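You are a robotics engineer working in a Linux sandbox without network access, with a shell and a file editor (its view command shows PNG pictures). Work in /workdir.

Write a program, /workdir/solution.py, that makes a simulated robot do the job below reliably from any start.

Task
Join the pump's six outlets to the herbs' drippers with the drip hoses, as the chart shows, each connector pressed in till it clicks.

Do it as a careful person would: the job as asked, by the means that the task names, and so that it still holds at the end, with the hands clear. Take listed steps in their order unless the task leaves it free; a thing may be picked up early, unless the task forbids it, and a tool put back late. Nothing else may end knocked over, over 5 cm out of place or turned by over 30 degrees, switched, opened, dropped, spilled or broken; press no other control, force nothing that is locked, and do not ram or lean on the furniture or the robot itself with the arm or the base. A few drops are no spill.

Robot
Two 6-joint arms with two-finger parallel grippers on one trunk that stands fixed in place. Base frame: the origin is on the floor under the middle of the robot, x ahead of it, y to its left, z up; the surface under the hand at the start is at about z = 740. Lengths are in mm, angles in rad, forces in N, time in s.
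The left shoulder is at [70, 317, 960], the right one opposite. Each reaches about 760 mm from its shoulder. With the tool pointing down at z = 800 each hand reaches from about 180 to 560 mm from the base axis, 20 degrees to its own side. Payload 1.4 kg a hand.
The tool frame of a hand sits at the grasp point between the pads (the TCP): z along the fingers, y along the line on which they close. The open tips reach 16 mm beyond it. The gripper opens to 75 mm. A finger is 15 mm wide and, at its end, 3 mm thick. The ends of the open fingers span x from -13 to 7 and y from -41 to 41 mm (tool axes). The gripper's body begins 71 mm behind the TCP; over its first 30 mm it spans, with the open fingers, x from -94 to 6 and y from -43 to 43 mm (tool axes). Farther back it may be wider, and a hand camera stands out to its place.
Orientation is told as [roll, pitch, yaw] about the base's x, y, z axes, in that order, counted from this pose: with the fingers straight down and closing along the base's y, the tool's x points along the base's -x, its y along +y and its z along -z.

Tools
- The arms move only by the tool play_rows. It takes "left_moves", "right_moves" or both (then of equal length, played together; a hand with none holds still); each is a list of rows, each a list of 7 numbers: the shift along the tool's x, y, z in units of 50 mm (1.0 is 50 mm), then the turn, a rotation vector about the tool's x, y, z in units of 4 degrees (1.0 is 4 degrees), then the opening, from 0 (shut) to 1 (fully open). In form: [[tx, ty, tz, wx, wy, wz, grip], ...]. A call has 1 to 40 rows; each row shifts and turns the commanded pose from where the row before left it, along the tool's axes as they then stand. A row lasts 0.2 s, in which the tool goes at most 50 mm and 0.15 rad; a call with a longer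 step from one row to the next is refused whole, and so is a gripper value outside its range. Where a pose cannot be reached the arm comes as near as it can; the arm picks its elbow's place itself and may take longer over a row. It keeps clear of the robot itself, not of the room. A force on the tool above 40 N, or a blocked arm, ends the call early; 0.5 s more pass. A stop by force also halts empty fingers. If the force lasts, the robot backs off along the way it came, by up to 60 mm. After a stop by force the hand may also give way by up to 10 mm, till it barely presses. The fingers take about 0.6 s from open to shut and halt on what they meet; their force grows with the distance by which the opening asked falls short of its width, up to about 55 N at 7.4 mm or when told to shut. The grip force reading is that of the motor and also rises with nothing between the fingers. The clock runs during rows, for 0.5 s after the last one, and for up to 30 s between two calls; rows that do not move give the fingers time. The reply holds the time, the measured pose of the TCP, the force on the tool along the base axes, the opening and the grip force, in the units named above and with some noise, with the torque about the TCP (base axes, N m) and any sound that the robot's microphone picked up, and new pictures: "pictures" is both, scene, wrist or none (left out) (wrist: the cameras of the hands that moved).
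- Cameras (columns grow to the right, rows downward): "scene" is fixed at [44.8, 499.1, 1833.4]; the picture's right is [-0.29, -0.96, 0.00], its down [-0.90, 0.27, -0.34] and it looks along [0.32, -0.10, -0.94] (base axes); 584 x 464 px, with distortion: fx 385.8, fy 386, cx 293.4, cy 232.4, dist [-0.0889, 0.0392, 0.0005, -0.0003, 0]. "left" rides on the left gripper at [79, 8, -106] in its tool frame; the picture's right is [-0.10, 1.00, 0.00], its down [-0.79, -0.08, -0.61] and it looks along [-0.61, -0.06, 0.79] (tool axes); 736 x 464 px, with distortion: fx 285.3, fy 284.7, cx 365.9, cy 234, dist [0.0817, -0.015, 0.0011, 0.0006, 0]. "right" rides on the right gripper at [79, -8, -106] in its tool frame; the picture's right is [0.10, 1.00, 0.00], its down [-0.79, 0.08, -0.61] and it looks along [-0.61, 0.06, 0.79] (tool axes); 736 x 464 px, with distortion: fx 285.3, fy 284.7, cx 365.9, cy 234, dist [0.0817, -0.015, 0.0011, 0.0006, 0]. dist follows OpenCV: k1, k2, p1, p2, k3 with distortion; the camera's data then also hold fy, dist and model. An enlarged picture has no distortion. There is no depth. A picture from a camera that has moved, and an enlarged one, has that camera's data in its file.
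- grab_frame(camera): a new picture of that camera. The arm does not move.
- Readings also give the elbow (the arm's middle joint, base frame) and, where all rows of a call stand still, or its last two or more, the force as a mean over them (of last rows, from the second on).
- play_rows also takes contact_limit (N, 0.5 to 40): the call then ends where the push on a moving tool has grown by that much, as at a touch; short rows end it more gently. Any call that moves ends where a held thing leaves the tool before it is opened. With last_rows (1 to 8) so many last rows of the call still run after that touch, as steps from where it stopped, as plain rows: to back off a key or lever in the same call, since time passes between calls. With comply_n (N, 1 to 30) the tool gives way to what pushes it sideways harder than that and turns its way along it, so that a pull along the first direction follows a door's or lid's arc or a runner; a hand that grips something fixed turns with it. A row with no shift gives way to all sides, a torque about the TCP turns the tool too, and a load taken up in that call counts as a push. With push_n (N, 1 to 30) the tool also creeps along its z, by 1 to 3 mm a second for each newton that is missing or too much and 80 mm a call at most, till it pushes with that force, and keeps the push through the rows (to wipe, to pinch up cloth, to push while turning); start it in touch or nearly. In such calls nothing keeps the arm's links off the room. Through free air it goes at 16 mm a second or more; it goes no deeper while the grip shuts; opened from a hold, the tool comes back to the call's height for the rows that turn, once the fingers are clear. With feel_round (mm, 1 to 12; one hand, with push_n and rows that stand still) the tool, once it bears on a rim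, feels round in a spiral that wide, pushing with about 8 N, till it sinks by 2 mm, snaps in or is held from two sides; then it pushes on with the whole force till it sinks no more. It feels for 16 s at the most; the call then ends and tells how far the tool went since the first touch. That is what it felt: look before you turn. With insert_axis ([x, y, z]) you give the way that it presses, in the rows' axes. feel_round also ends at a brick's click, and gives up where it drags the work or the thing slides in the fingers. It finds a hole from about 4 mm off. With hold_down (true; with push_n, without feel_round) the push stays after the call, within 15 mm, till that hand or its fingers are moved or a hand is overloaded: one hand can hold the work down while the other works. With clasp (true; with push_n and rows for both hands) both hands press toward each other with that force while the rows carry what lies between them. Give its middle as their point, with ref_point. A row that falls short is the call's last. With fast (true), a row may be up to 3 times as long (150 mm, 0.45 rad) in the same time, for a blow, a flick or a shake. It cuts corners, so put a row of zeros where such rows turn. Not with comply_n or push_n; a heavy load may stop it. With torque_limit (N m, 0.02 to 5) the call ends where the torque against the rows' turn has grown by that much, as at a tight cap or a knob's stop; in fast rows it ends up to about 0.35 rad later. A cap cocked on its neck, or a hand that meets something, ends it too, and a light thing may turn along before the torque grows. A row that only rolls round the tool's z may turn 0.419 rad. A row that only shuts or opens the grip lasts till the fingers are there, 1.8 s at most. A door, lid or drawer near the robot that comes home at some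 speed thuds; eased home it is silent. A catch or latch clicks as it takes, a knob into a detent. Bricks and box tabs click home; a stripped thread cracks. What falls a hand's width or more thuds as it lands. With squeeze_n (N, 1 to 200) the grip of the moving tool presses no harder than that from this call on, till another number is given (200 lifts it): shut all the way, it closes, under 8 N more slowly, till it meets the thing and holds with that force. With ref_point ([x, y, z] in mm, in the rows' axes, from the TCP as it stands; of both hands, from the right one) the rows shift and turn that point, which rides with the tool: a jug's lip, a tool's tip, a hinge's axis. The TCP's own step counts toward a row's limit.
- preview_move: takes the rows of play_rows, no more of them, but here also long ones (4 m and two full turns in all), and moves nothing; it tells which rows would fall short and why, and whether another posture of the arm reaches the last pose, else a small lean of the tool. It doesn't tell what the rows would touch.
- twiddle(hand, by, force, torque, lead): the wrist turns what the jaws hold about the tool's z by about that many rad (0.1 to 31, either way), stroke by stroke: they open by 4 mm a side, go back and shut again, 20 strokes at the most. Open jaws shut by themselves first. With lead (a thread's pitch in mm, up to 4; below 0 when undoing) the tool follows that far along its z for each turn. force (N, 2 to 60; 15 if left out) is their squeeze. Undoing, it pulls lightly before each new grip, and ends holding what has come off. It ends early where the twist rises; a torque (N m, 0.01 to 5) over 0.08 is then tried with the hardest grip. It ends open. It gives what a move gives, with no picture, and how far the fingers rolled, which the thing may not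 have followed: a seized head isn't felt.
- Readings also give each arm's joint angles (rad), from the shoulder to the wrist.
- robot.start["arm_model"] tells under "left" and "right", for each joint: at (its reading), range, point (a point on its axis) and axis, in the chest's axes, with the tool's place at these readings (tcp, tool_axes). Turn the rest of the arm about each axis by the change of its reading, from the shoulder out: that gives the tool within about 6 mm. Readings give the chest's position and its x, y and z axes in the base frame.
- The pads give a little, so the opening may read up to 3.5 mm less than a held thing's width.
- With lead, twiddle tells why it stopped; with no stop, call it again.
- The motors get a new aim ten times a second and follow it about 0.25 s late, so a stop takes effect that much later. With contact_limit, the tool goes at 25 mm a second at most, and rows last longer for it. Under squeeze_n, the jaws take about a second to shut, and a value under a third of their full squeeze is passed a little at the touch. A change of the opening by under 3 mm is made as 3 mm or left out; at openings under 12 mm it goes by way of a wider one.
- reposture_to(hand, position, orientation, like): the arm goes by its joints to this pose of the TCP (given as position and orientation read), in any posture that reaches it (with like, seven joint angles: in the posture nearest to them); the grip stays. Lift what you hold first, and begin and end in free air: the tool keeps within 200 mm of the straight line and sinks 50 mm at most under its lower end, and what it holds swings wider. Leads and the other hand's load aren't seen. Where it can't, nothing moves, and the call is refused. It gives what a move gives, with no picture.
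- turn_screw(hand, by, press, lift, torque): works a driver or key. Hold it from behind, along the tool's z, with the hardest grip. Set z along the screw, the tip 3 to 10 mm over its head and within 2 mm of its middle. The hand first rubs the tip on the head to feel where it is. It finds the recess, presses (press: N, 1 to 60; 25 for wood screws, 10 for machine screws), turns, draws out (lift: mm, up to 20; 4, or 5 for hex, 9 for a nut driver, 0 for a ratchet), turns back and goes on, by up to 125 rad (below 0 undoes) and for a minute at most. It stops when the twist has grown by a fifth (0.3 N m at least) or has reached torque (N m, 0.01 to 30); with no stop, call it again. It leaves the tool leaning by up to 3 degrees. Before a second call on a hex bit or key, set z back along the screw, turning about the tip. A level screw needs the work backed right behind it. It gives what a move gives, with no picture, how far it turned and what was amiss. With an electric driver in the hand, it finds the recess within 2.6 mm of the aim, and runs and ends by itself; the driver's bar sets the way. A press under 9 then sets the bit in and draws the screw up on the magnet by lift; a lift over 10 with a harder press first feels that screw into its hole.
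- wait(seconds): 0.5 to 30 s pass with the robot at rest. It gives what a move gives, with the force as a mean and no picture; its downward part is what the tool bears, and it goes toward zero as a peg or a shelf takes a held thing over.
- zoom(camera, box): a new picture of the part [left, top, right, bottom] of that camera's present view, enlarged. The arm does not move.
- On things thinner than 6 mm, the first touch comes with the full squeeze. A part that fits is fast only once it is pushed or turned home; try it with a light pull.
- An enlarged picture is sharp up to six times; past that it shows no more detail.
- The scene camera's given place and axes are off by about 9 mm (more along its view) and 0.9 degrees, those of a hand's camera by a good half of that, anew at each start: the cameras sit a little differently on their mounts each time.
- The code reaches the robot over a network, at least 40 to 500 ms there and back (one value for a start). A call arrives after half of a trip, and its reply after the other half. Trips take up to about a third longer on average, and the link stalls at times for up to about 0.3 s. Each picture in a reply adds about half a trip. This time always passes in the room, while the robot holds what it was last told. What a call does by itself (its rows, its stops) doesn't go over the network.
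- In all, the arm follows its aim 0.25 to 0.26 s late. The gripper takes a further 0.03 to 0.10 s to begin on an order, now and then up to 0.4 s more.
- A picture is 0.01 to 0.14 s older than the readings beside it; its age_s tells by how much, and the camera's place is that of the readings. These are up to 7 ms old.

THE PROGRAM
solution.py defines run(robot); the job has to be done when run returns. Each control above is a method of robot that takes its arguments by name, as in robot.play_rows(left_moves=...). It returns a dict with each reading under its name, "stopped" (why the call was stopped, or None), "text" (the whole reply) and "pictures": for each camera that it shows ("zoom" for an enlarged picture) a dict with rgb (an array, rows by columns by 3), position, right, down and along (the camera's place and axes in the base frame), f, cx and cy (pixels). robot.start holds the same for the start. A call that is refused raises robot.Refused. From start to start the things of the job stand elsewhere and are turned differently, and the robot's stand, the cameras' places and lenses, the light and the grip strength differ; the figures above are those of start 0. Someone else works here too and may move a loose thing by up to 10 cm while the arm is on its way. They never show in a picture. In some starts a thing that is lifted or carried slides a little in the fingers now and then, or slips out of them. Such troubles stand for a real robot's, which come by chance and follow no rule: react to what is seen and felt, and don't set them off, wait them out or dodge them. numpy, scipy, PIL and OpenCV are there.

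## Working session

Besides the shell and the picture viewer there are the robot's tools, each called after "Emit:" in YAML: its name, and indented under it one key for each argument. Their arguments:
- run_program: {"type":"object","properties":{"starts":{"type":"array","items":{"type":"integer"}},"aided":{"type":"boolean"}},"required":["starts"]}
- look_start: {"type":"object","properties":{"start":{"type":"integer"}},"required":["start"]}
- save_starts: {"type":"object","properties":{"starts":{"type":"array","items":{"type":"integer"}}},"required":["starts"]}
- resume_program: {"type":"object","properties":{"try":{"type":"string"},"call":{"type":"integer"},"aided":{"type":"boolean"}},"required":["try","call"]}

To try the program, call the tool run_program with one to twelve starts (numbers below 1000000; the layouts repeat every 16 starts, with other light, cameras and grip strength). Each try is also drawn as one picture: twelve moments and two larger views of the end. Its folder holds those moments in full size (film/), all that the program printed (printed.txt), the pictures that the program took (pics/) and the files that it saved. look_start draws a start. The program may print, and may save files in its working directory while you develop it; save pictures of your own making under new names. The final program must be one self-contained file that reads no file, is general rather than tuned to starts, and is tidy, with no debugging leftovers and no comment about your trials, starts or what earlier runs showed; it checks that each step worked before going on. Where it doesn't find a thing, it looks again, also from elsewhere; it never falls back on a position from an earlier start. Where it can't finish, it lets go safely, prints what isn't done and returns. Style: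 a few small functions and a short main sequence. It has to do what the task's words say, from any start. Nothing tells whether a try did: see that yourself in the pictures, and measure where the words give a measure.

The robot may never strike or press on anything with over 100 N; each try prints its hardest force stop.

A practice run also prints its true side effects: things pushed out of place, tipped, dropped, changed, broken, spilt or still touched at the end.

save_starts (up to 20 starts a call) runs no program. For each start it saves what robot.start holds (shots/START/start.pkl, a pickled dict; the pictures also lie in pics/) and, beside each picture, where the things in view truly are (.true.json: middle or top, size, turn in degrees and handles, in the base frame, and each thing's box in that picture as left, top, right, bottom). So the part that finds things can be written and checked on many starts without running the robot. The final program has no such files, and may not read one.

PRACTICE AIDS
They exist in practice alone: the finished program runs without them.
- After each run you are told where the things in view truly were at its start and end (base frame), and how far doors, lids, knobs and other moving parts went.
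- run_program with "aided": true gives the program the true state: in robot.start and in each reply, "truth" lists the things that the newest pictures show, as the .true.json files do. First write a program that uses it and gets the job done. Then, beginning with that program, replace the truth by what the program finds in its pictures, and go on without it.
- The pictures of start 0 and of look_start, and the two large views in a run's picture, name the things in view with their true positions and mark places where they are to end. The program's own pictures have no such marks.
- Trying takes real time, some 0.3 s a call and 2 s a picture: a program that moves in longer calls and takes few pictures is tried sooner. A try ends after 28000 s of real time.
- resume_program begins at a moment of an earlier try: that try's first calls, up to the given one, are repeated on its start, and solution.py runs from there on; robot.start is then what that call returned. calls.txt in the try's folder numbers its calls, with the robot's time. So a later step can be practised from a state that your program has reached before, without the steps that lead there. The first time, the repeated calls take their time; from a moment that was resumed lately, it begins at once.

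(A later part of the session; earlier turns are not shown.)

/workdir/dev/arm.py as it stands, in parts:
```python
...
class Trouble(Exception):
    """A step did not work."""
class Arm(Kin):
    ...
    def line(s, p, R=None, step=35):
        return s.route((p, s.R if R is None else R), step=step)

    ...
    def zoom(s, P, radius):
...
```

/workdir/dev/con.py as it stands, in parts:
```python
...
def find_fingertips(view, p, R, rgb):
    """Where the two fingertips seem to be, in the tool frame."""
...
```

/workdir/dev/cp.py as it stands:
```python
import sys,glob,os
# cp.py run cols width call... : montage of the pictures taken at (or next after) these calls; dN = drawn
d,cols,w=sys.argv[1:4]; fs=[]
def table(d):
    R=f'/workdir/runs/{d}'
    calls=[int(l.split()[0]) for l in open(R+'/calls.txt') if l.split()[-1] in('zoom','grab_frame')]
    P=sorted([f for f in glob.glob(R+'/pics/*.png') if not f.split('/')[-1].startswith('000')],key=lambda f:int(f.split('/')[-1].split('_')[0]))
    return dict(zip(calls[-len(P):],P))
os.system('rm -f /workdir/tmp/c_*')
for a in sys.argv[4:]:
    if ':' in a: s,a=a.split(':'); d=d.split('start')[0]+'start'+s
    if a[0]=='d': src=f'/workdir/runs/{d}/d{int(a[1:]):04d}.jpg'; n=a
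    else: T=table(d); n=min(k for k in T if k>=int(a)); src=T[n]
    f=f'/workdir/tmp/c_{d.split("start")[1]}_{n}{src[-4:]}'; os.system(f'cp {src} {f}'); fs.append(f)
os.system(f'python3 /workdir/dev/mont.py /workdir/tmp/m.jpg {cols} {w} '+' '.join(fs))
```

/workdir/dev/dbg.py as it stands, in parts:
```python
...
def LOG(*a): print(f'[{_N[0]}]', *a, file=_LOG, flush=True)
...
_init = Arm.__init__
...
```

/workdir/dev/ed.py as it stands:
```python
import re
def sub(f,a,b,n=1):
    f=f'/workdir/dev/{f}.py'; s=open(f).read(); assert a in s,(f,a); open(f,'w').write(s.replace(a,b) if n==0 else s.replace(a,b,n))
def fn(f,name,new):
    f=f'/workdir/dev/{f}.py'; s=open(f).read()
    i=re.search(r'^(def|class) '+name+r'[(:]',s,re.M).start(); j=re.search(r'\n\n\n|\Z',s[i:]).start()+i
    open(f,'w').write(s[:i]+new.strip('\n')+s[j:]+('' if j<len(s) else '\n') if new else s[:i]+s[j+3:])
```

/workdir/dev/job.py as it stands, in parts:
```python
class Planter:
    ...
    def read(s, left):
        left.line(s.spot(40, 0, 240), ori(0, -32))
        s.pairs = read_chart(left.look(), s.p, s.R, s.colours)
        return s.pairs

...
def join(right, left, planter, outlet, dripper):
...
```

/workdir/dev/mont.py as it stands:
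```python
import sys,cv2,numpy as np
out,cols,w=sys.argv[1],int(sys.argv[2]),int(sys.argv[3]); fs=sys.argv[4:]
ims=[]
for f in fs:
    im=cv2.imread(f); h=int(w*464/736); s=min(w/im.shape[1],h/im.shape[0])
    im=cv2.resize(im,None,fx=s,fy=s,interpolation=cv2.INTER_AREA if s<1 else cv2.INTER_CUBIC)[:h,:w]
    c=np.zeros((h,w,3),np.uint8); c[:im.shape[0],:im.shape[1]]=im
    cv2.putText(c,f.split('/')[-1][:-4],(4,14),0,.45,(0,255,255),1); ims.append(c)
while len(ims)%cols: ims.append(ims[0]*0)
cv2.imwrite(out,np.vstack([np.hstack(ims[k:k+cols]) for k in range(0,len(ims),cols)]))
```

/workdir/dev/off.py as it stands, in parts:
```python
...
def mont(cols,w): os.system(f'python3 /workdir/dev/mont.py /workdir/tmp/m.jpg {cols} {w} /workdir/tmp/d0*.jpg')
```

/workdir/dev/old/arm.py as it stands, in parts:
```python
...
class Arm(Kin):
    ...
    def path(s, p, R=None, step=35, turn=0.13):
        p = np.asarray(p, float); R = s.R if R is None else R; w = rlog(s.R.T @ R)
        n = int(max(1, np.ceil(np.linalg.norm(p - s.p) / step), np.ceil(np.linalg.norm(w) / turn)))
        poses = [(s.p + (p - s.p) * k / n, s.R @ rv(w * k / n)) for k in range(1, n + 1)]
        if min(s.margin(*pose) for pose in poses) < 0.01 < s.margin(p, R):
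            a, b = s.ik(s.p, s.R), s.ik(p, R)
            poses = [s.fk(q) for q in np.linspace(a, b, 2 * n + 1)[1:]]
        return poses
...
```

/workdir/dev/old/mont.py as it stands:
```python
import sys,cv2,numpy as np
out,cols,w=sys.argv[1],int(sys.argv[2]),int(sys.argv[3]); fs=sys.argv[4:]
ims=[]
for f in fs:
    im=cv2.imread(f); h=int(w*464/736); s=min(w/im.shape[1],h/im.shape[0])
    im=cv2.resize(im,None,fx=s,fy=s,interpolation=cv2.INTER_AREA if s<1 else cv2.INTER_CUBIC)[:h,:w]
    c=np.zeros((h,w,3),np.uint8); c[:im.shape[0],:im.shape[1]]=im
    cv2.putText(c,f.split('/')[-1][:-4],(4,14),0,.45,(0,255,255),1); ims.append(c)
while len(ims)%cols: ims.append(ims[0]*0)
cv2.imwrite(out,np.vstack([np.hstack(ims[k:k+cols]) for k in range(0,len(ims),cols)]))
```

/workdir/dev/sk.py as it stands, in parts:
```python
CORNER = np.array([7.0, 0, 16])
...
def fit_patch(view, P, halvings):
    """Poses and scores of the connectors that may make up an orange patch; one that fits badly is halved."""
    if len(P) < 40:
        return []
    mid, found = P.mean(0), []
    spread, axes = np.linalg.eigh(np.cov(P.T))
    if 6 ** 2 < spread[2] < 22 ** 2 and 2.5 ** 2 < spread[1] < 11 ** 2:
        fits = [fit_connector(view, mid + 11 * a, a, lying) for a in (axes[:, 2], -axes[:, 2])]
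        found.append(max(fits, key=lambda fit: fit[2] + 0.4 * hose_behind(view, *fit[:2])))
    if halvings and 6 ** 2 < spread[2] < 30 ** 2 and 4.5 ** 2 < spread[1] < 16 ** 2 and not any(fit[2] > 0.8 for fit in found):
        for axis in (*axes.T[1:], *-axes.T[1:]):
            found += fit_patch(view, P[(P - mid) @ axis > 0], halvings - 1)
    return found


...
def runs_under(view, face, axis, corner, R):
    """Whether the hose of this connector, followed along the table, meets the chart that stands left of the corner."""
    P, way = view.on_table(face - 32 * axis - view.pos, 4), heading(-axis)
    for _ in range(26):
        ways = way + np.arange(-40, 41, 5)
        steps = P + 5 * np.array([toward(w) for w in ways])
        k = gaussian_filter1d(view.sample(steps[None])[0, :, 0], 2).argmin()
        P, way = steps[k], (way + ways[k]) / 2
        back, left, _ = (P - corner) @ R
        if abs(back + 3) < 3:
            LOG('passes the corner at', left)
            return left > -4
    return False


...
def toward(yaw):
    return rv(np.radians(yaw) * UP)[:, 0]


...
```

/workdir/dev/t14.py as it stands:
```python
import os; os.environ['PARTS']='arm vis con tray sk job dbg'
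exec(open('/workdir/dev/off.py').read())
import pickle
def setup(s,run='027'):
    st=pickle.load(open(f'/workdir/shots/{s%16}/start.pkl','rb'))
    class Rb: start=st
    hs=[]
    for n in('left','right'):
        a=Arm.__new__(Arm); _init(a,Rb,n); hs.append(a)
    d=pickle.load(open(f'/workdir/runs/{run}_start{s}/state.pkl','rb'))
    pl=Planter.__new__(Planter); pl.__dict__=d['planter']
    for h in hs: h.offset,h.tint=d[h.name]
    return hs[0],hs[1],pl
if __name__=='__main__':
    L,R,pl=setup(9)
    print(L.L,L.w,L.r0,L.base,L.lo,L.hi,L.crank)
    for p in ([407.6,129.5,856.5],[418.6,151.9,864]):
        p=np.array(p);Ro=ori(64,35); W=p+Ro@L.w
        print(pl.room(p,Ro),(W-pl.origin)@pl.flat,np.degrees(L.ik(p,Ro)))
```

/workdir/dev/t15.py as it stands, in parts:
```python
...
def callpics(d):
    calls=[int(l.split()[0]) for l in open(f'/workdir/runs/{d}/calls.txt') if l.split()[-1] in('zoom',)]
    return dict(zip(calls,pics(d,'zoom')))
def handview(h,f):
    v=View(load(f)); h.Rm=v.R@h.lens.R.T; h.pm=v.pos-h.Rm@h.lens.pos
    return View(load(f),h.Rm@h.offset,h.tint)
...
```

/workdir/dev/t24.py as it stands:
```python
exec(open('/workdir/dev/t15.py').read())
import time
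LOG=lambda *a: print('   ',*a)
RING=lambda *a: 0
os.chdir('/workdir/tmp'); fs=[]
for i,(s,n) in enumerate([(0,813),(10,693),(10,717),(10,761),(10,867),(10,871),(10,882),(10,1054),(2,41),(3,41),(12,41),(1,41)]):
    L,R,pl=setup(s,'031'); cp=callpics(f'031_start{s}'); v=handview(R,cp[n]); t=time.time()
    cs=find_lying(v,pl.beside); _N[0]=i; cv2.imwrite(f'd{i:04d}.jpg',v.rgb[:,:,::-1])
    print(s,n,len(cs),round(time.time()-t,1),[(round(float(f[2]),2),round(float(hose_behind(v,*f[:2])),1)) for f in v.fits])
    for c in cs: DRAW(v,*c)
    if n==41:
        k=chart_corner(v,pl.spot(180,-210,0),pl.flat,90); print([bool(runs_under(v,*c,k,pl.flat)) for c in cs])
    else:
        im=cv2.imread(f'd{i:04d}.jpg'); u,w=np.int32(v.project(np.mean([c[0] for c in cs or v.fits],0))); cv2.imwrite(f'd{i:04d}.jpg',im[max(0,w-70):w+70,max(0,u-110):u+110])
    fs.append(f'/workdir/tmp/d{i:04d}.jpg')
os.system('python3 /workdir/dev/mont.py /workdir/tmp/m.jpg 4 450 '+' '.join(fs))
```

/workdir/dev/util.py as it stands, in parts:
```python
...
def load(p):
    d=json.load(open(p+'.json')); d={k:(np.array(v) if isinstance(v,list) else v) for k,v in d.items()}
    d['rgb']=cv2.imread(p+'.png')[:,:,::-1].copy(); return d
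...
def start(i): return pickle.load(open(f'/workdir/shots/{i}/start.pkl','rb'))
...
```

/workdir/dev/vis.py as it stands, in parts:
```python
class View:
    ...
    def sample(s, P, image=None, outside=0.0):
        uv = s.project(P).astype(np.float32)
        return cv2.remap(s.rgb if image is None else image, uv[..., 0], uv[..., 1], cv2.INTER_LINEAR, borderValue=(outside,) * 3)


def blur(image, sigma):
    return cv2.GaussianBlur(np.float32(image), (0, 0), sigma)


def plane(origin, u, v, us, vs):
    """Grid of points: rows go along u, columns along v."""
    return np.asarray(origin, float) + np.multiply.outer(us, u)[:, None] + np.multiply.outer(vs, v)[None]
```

View /workdir/tmp/m.jpg

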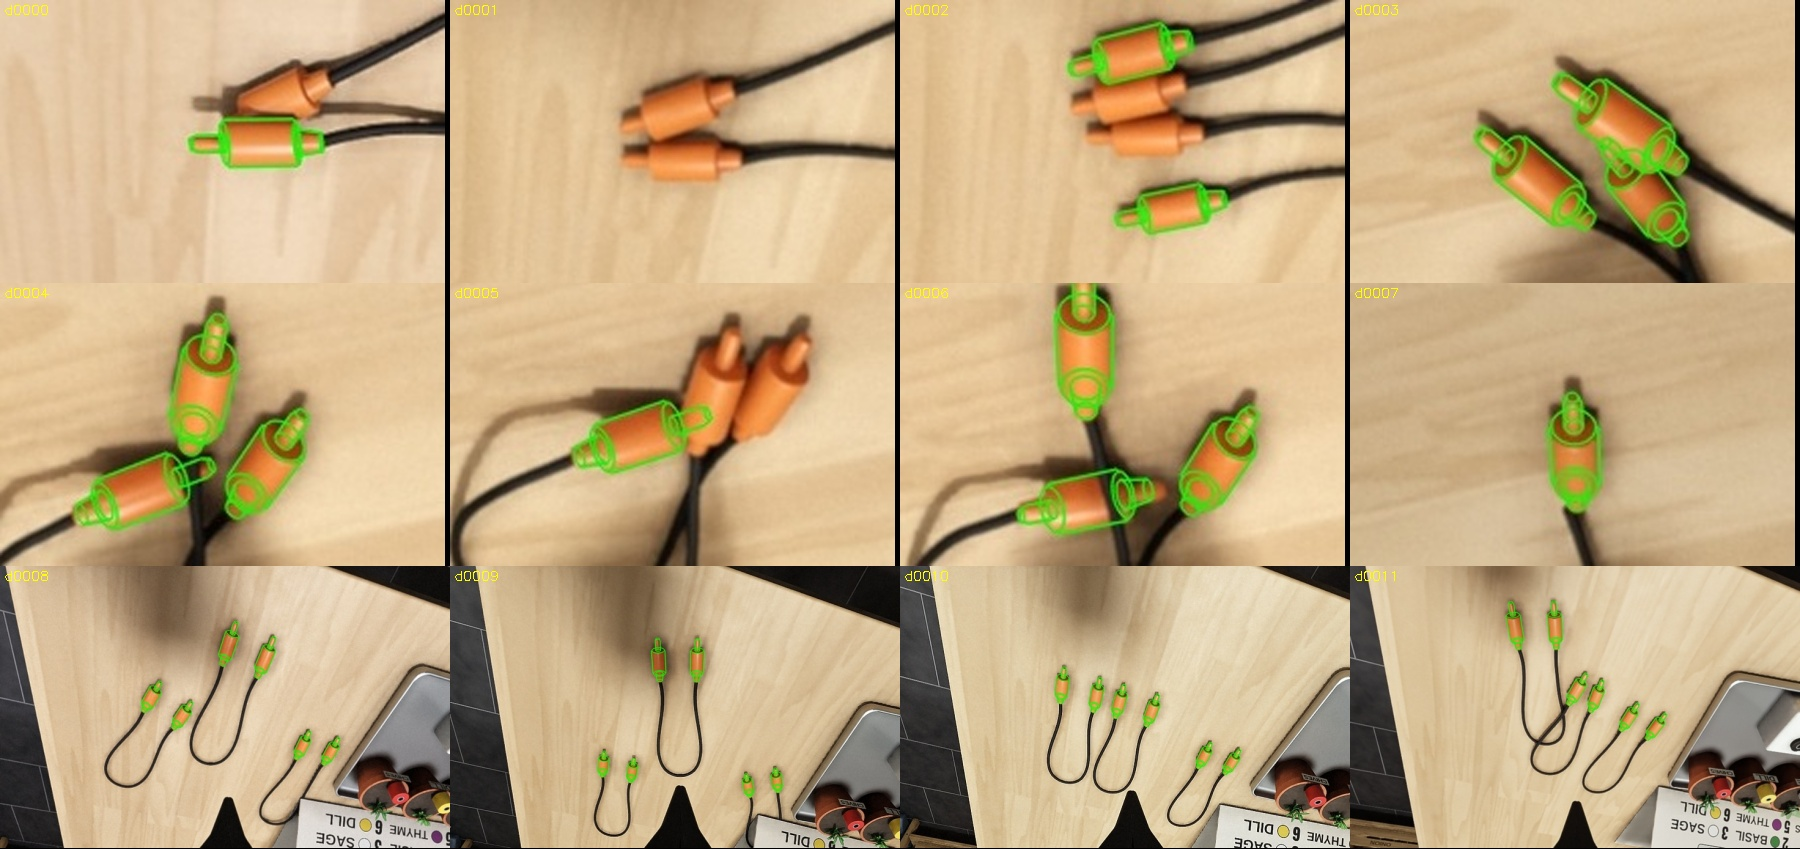

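```bash
cd /workdir && python3 - <<'E'
import sys; sys.path.insert(0,'dev')
from ed import *
sub('sk',"""        for axis in (*axes.T[1:], *-axes.T[1:]):
            found += fit_patch(view, P[(P - mid) @ axis > 0], halvings - 1)""","""        for yaw in range(0, 360, 30):
            found += fit_patch(view, P[(P - mid) @ toward(yaw) > 0], halvings - 1)""")
sub('sk',"return left > -4","return left > -9")
E
python3 dev/t24.py; cp tmp/m.jpg tmp/m2.jpg;  python3 dev/cp.py 031_start4 4 450 4:2 4:4 4:6 4:8 4:10 4:12 4:14 0:2 0:4 0:6 0:8 10:6
```

```text
0 813 2 0.6 [(0.47, 0.9), (0.84, 0.8), (0.84, 0.8), (0.22, 0.9), (0.23, 0.1), (0.23, 0.1), (0.3, 0.9), (0.67, 0.9), (0.69, 0.9), (0.34, 0.9), (0.35, 0.7), (0.27, 0.7), (0.84, 0.8)]
10 693 2 0.6 [(0.29, 0.3), (0.87, 0.9), (0.87, 0.9), (0.36, 0.8), (0.2, 0.1), (0.23, 0.1), (0.17, 0.0), (0.84, 0.8), (0.83, 0.8), (0.33, 0.8), (0.27, 0.4), (0.24, 0.1), (0.32, 0.0)]
10 717 3 0.6 [(0.09, 0.2), (0.31, 0.4), (0.79, 0.8), (0.21, 0.7), (0.22, 0.5), (0.24, 0.2), (0.18, 0.8), (0.7, 0.8), (0.69, 0.8), (0.26, 0.6), (0.24, 0.3), (0.24, 0.2), (0.24, 0.4), (0.92, 0.8)]
10 761 3 0.7 [(0.39, 0.9), (0.31, 0.7), (0.69, 0.9), (0.71, 0.9), (0.69, 0.9), (0.4, 0.9), (0.41, 0.9), (0.29, 0.7), (0.76, 0.9), (0.75, 0.9), (0.75, 0.9), (0.76, 0.9), (0.39, 0.4), (0.97, 0.9)]
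10 867 3 0.6 [(0.95, 0.8), (0.96, 0.9), (0.81, 0.8), (0.27, 0.6), (0.25, 0.8), (0.28, 0.9), (0.29, 0.9), (0.3, 0.9), (0.34, 0.9), (0.36, 0.9), (0.27, 0.8), (0.27, 0.8), (0.28, 0.8)]
10 871 1 0.5 [(0.68, 0.8), (0.68, 0.8), (0.4, 0.2), (0.39, 0.3), (0.3, 0.9), (0.5, 0.5), (0.51, 0.5), (0.29, 0.9), (0.24, 0.7), (0.31, 0.6), (0.68, 0.8)]
10 882 3 1.0 [(0.96, 0.8), (0.97, 0.9), (0.72, 0.5), (0.36, 0.7), (0.37, 0.8), (0.9, 0.8), (0.23, 0.5), (0.3, 0.7), (0.18, 0.9), (0.18, 0.9), (0.34, 0.8), (0.4, 0.7), (0.37, 0.7), (0.28, 0.7), (0.27, 0.8), (0.3, 0.9), (0.3, 0.9), (0.3, 0.9), (0.35, 0.9), (0.34, 0.9), (0.3, 0.8), (0.3, 0.8), (0.29, 0.8)]
10 1054 1 0.1 [(0.93, 0.8)]
2 41 6 0.3 [(0.98, 0.8), (0.93, 0.8), (0.95, 0.8), (0.92, 0.8), (0.93, 0.8), (0.91, 0.8)]
    corner [478.22 116.32 740.  ] [ 10.03 -24.6    0.  ] 0.82279813
    passes the corner at -287.41308774536463
    passes the corner at -52.54681358929675
    passes the corner at -231.13528776758616
    passes the corner at -1.443076410320162
[False, False, False, False, False, True]
3 41 6 0.3 [(0.95, 0.9), (0.94, 0.9), (0.95, 0.8), (0.91, 0.8), (0.93, 0.8), (0.93, 0.8)]
    corner [538.01  87.77 740.  ] [50.54  1.71  0.  ] 0.8164947
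    passes the corner at -269.28407271106516
    passes the corner at -13.962889871023943
    passes the corner at 40.34461648602442
    passes the corner at -227.12867310252489
[False, False, False, False, True, False]
12 41 6 0.3 [(0.96, 0.9), (0.95, 0.9), (0.93, 0.9), (0.92, 0.8), (0.9, 0.9), (0.9, 0.9)]
    corner [516.66  71.53 740.  ] [21.83  5.23  0.  ] 0.9360567
    passes the corner at -272.059306059974
    passes the corner at -225.0741342732816
    passes the corner at -207.3502445731948
    passes the corner at -156.30767254385168
    passes the corner at -23.672323446402842
    passes the corner at -75.13618998778746
[False, False, False, False, False, False]
1 41 6 0.3 [(0.97, 0.8), (0.97, 0.8), (0.91, 0.9), (0.9, 0.8), (0.9, 0.8), (0.91, 0.8)]
    corner [554.48  55.52 740.  ] [-56.93 -41.53   0.  ] 0.8476224
    passes the corner at -60.865006334049724
    passes the corner at -148.92163823203305
    passes the corner at -111.58846050367059
[False, False, False, False, False, False][ WARN:0@1.023] global loadsave.cpp:1063 imwrite_ Unsupported depth image for selected encoder is fallbacked to CV_8U.
```

View /workdir/tmp/m.jpg

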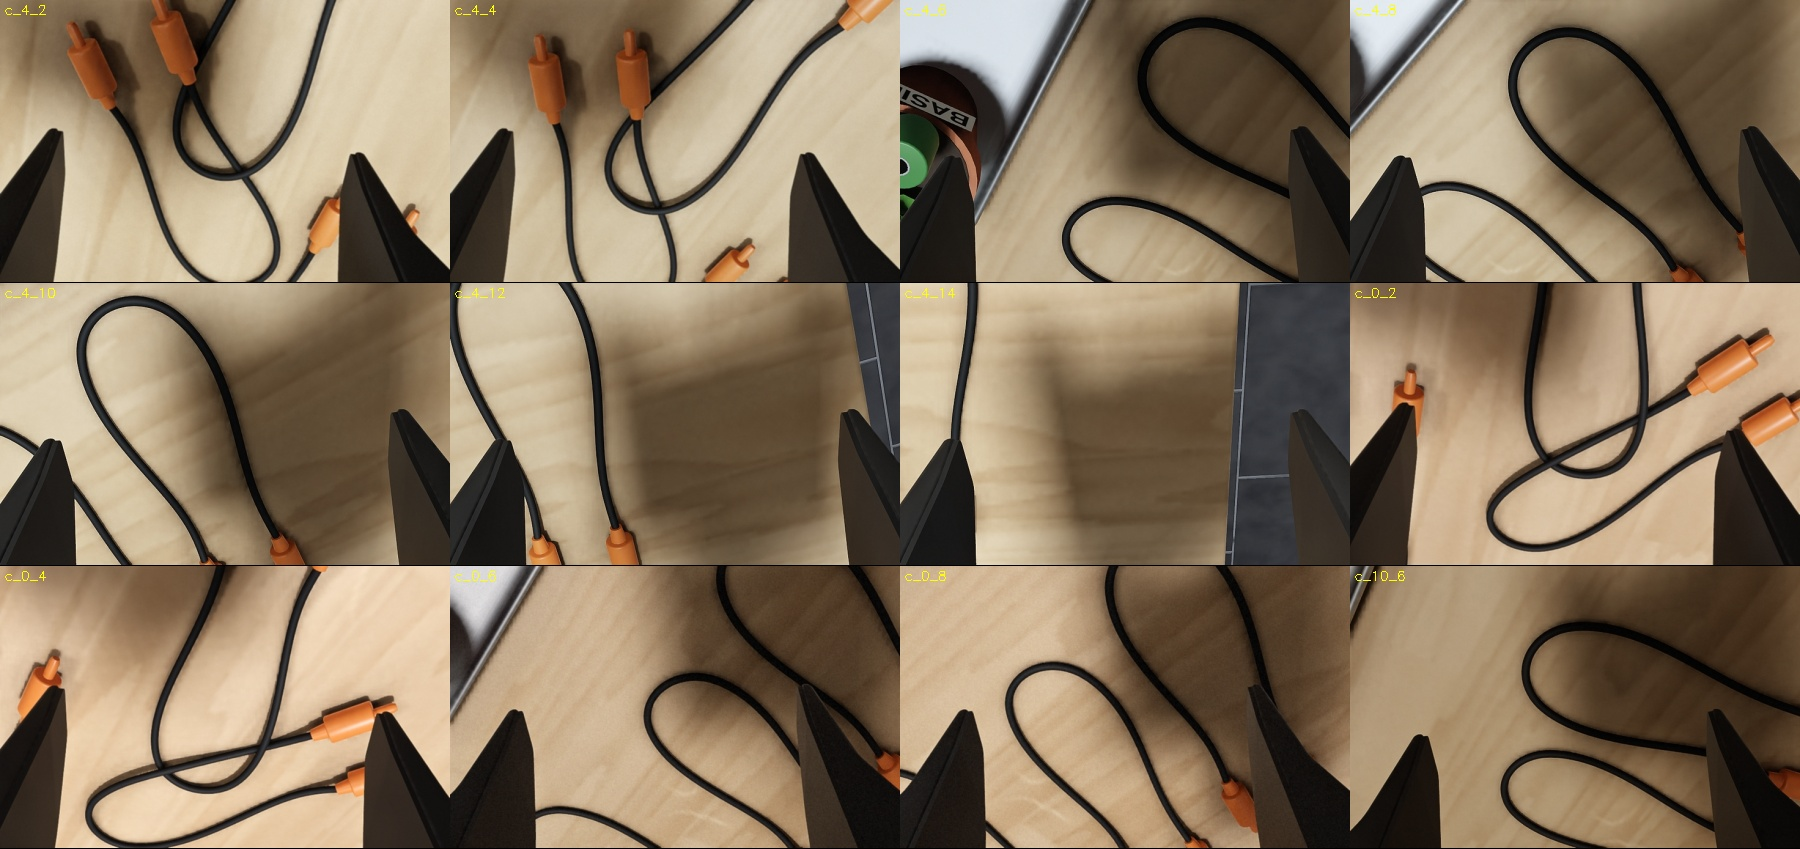

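```bash
cd /workdir && cat > dev/t25.py <<'E'
exec(open('/workdir/dev/t15.py').read())
os.chdir('/workdir/tmp')
def arms(s):
    st=pickle.load(open(f'/workdir/shots/{s%16}/start.pkl','rb'))
    class Rb: start=st
    hs={}
    for n in('left','right'):
        a=Arm.__new__(Arm); _init(a,Rb,n); hs[n]=a
    return hs
fs=[]
for d in ['031_start4','031_start0','031_start10']:
    s=int(d.split('start')[1]); hs=arms(s); cp=callpics(d); vs=[]
    for n in (6,8):
        vs.append(handview(hs['left'],cp[n]))
    for name,f in (('r',lambda c:c[...,0]),('rb',lambda c:3*(c[...,0]-c[...,2])),('mix',lambda c:2*c[...,0]-1.5*c[...,2])):
        im=np.max([blur(f(v.rgb),.8) for v in vs],0); cv2.imwrite(f'k_{s}_{name}.jpg',np.uint8(np.clip(im,0,255))); fs.append(f'/workdir/tmp/k_{s}_{name}.jpg')
    v=vs[0]; print(d,v.rgb[230,668],v.rgb[260,655],v.rgb[200,640],vs[1].rgb[230,668],vs[1].rgb[260,655],vs[1].rgb[200,640])
os.system('python3 /workdir/dev/mont.py /workdir/tmp/m.jpg 3 600 '+' '.join(fs))
hs=arms(4); cp=callpics('031_start4'); rgb=0
for n in (6,8,10,12,14):
    h=hs['left']; v=handview(h,cp[n]); rgb=np.maximum(rgb,v.rgb); print(find_fingertips(v,h.pm,h.Rm,rgb))
E
python3 dev/t25.py
```

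```text
031_start4 [19. 17. 16.] [45. 39. 32.] [81. 64. 44.] [21. 19. 17.] [53. 46. 36.] [90. 72. 50.]
031_start0 [72. 54. 32.] [69. 51. 35.] [75. 58. 35.] [89. 68. 43.] [92. 65. 45.] [84. 61. 41.]
031_start10 [56. 39. 23.] [60. 42. 26.] [3. 3. 3.] [69. 49. 29.] [61. 42. 25.] [56. 38. 22.]
[[ 23.9  -30.34  16.    15.6 ]
 [  7.2   35.75  16.     3.4 ]]
[[  7.3  -36.75  16.     4.4 ]
 [  7.2   35.7   16.     3.5 ]]
[[  7.3  -36.8   16.     4.5 ]
 [  7.2   35.75  16.     3.6 ]]
[[  7.3  -36.75  16.     4.4 ]
 [  7.2   35.55  16.     4.  ]]
[[  7.3  -36.75  16.     4.4 ]
 [  7.3   35.5   16.     4.1 ]]
```

View /workdir/tmp/m.jpg

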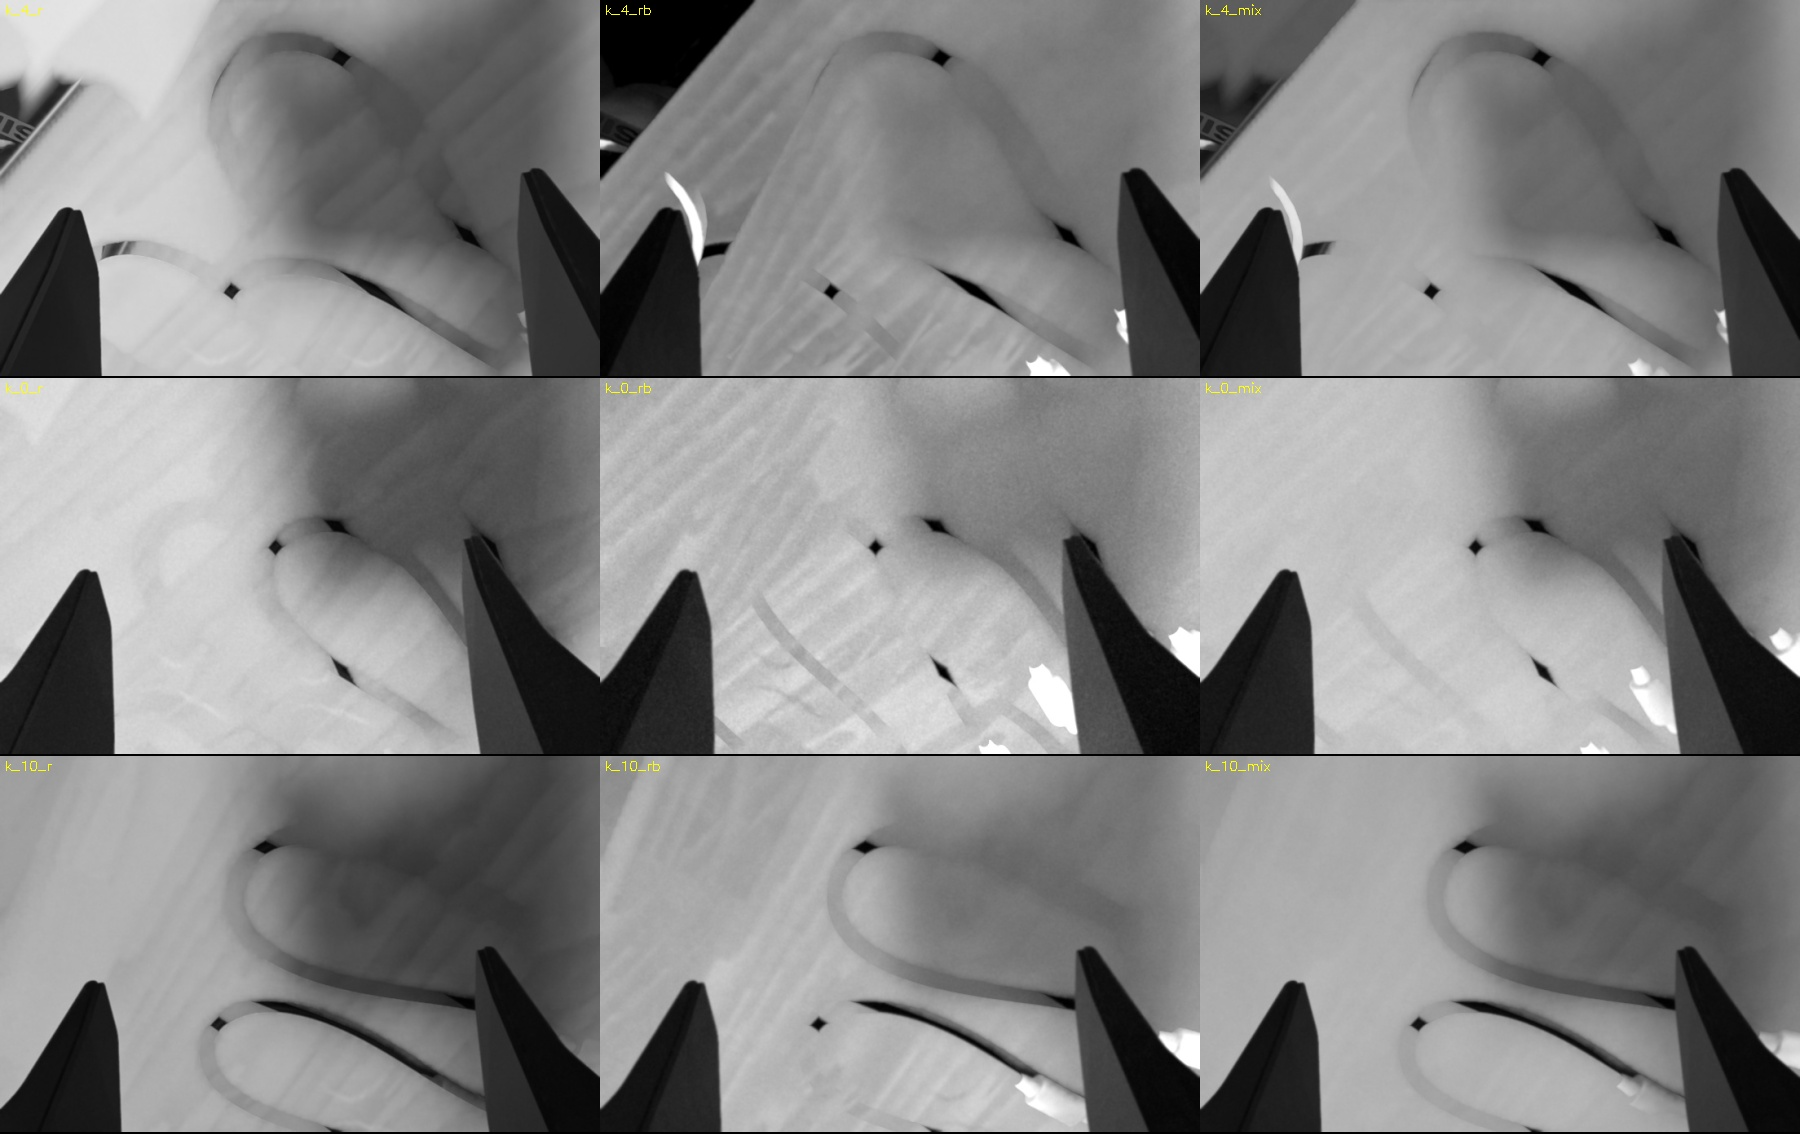

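```bash
cd /workdir && python3 - <<'E'
import sys; sys.path.insert(0,'dev')
from ed import *
fn('con','find_fingertips','''
def find_fingertips(view, p, R, wood):
    """Where the two fingertips seem to be, in the tool frame, and how thick they seem."""
    xs, tips, thickness = np.arange(-16, 28, 0.1), [], []
    for side in (-1, 1):
        ys = side * np.arange(10, 52, 0.1)
        grey = view.sample(plane(p + 16 * R[:, 2], R[:, 0], R[:, 1], xs, ys), wood, np.nan)
        low, high = np.nanpercentile(grey, [2, 75])
        dark = cv2.morphologyEx(np.uint8(grey < low + 0.42 * (high - low)), cv2.MORPH_OPEN, np.ones((5, 5)))
        _, label, stats, _ = cv2.connectedComponentsWithStats(dark)
        i, j = np.nonzero(label == 1 + stats[1:, 4].argmax())
        tips.append([xs[i.max()], ys[j[i == i.max() - 15]].mean(), 16])
        thickness.append(np.sum(i == i.max() - 15) / 10)
    return np.array(tips), np.array(thickness)
''')
fn('sk','calibrate','''
def calibrate(hand, poses):
    """Find the camera's true place on the hand from the fingertips, and its colour cast from the table."""
    hand.g, wood = 60, 0
    for k, pose in enumerate(poses):
        hand.line(*pose)
        view = hand.zoom(hand.pm + hand.Rm @ CORNER, 33)
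        red, green, blue = cv2.split(blur(view.rgb, 0.8))
        wood = np.maximum(wood, red - 0.6 * blue)
        (a, b), thickness = find_fingertips(view, hand.pm, hand.Rm, wood)
        scale = (hand.width + 3.3) / (b[1] - a[1])
        LOG('fingertips', a, b, scale, scale * thickness)
        if k and abs(a[0] - b[0]) < 1.5 and abs(scale - 1) < 0.25 and np.abs(scale * thickness - 3.6).max() < 1:
            hand.offset = CORNER - scale * ((a + b) / 2 - hand.lens.pos) - hand.lens.pos
            hand.tint = np.clip((np.median((red - green)[red > 90]) + 25) / 55, 0.75, 1.2)
            return
    raise Trouble('the fingertips are not to be seen')
''')
E
cat > dev/t25.py <<'E'
exec(open('/workdir/dev/t15.py').read())
os.chdir('/workdir/tmp')
def arms(s):
    st=pickle.load(open(f'/workdir/shots/{s%16}/start.pkl','rb'))
    class Rb: start=st
    hs={}
    for n in('left','right'):
        a=Arm.__new__(Arm); _init(a,Rb,n); hs[n]=a
    return hs
for d in ['031_start%d'%k for k in (0,1,2,3,4,5,10,12)]+['028_start6','028_start9']:
    s=int(d.split('start')[1]); hs=arms(s); cp=callpics(d); W={'left':0,'right':0}
    for n in sorted(cp)[:6]:
        if n>12: break
        name='left' if load(cp[n])['position'][1]>300 else 'right'; h=hs[name]; v=handview(h,cp[n]); c=blur(v.rgb,.8); first=W[name] is 0
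        W[name]=np.maximum(W[name],c[...,0]-.6*c[...,2]); (a,b),t=find_fingertips(v,h.pm,h.Rm,W[name]); sc=63.3/(b[1]-a[1])
        try: old=pickle.load(open(f'/workdir/runs/{d}/state.pkl','rb'))[name][0]
        except Exception: old=None
        if not first: print(s,n,name,round(a[0]-b[0],1),round(sc,3),sc*t,CORNER - sc * ((a + b) / 2 - h.lens.pos) - h.lens.pos,old)
E
python3 -W ignore dev/t25.py; cat dev/t23.py
```

```text
0 4 right -0.5 0.933 [3.45 3.73] [-6.46  1.12  8.24] [-6.63  0.78  7.9 ]
0 8 left -1.7 1.042 [4.06 2.5 ] [-0.51  3.67 -5.13] [ 1.41  3.03 -6.19]
0 10 left -0.2 1.052 [4.1  3.37] [ 1.01  4.1  -6.41] [ 1.41  3.03 -6.19]
1 4 right -0.2 1.014 [3.35 3.75] [ 7.63  2.31 -1.77] [ 7.21  2.42 -2.06]
1 8 left -0.8 0.999 [3.9 3.2] [4.74 0.72 0.1 ] [ 4.25  1.   -0.  ]
2 4 right -0.1 1.007 [3.53 3.83] [ 6.61  1.43 -0.88] [ 6.2   1.98 -0.88]
2 8 left 0.2 0.954 [3.82 3.15] [ 2.62 -2.19  5.63] [ 2.17 -1.6   6.35]
3 4 right 0.9 0.916 [3.48 3.85] [-4.79  0.71 10.3 ] [-4.95  0.79 10.12]
3 8 left -1.1 0.933 [3.83 3.36] [1.49 1.83 8.2 ] [1.11 0.97 8.28]
4 4 right -0.4 1.011 [3.54 3.74] [ 1.22  3.54 -1.38] None
4 8 left 0.1 0.876 [3.85 3.33] [-9.31 -0.33 15.23] None
4 10 left 0.1 0.876 [3.85 3.5 ] [-9.31 -0.33 15.23] None
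4 12 left 0.1 0.876 [3.85 3.59] [-9.26 -0.31 15.16] None
5 4 right 0.1 1.028 [3.39 3.8 ] [ 1.36  0.48 -3.38] [ 1.35  0.06 -2.77]
5 8 left -0.2 1.085 [4.01 3.25] [  5.56   2.23 -10.28] [  5.2    1.9  -10.61]
10 4 right 0.0 1.054 [3.48 3.79] [ 1.67  0.82 -6.63] [ 1.69  0.42 -6.2 ]
10 8 left -0.1 1.019 [3.87 3.26] [ 4.63  2.89 -2.36] [ 5.11  2.26 -2.16]
12 4 right 0.0 1.031 [3.51 3.92] [ 2.57 -2.41 -3.8 ] [ 3.2  -2.42 -3.5 ]
12 8 left -0.2 1.042 [3.96 3.44] [ 1.09  1.47 -5.13] [ 2.36  0.9  -4.82]
6 4 right 0.3 0.969 [3.49 3.78] [ 0.52 -1.65  3.86] [ 0.66 -0.92  3.86]
6 8 left -0.4 0.93 [3.91 3.44] [-6.73  1.    8.52] [-6.    1.63  9.19]
9 4 right 0.2 0.966 [3.77 3.77] [-8.02  4.71  4.13] [-7.68  4.78  4.04]
9 8 left -0.5 1.039 [3.95 3.53] [ 3.44 -0.18 -4.82] [ 4.19 -0.02 -4.51]
import re,sys,numpy as np,glob
np.set_printoptions(precision=2,suppress=True,linewidth=200)
def nums(s): return [float(x) for x in re.findall(r'-?\d+\.\d*(?:e-?\d+)?',s)]
rows=[]
for f in glob.glob(f'/workdir/runs/{sys.argv[1]}_start*/log.txt'):
    L=open(f,errors='ignore').read().split('\n'); mv=[]; marks=[]
    for l in L:
        if re.match(r'\[\d+\] L t',l): x=nums(l); mv.append((np.array(x[1:4]),np.array(x[4:7]),np.array(x[7:10]),np.array(x[10:13])))
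        elif 'poke from' in l: marks.append([len(mv)-1,np.array(nums(l)[:3]),True])
        elif 'poke missed' in l: marks[-1][2]=False
    for i,off,ok in marks:
        c,e,r,F=mv[i]; j=i+1
        while j<len(mv)-1 and mv[j][3][2]<3 and (mv[j][0]+mv[j][1])[2]>(c+e)[2]-off[2]-1.5: j+=1
        a=np.arctan2(c[1]-317,c[0]-70); M=np.array([[np.cos(a),np.sin(a),0],[-np.sin(a),np.cos(a),0],[0,0,1]])
        d=mv[j][0]+mv[j][1]-c-e
        rows.append(np.r_[M@d,M@e,M@F,M@off,ok,j-i,np.hypot(c[1]-317,c[0]-70)])
A=np.array(rows); print(len(A),'ok',A[:,12].mean(),'drift mean',A[:,:2].mean(0),'sd',A[:,:2].std(0),'off sd',A[:,9:11].std(0),'e sd',A[:,3:5].std(0))
for k in (0,1):
    X=np.c_[np.ones(len(A)),A[:,3+k],A[:,5],A[:,6+k],A[:,8]]; b=np.linalg.lstsq(X,A[:,k],rcond=None)[0]; print(k,'1,e,ez,F,Fz',b,'res',(A[:,k]-X@b).std())
for n in (1,2,3,4): m=A[:,13]==n; print(n,m.sum(),A[m,12].mean(),A[m,:2].std(0))
```

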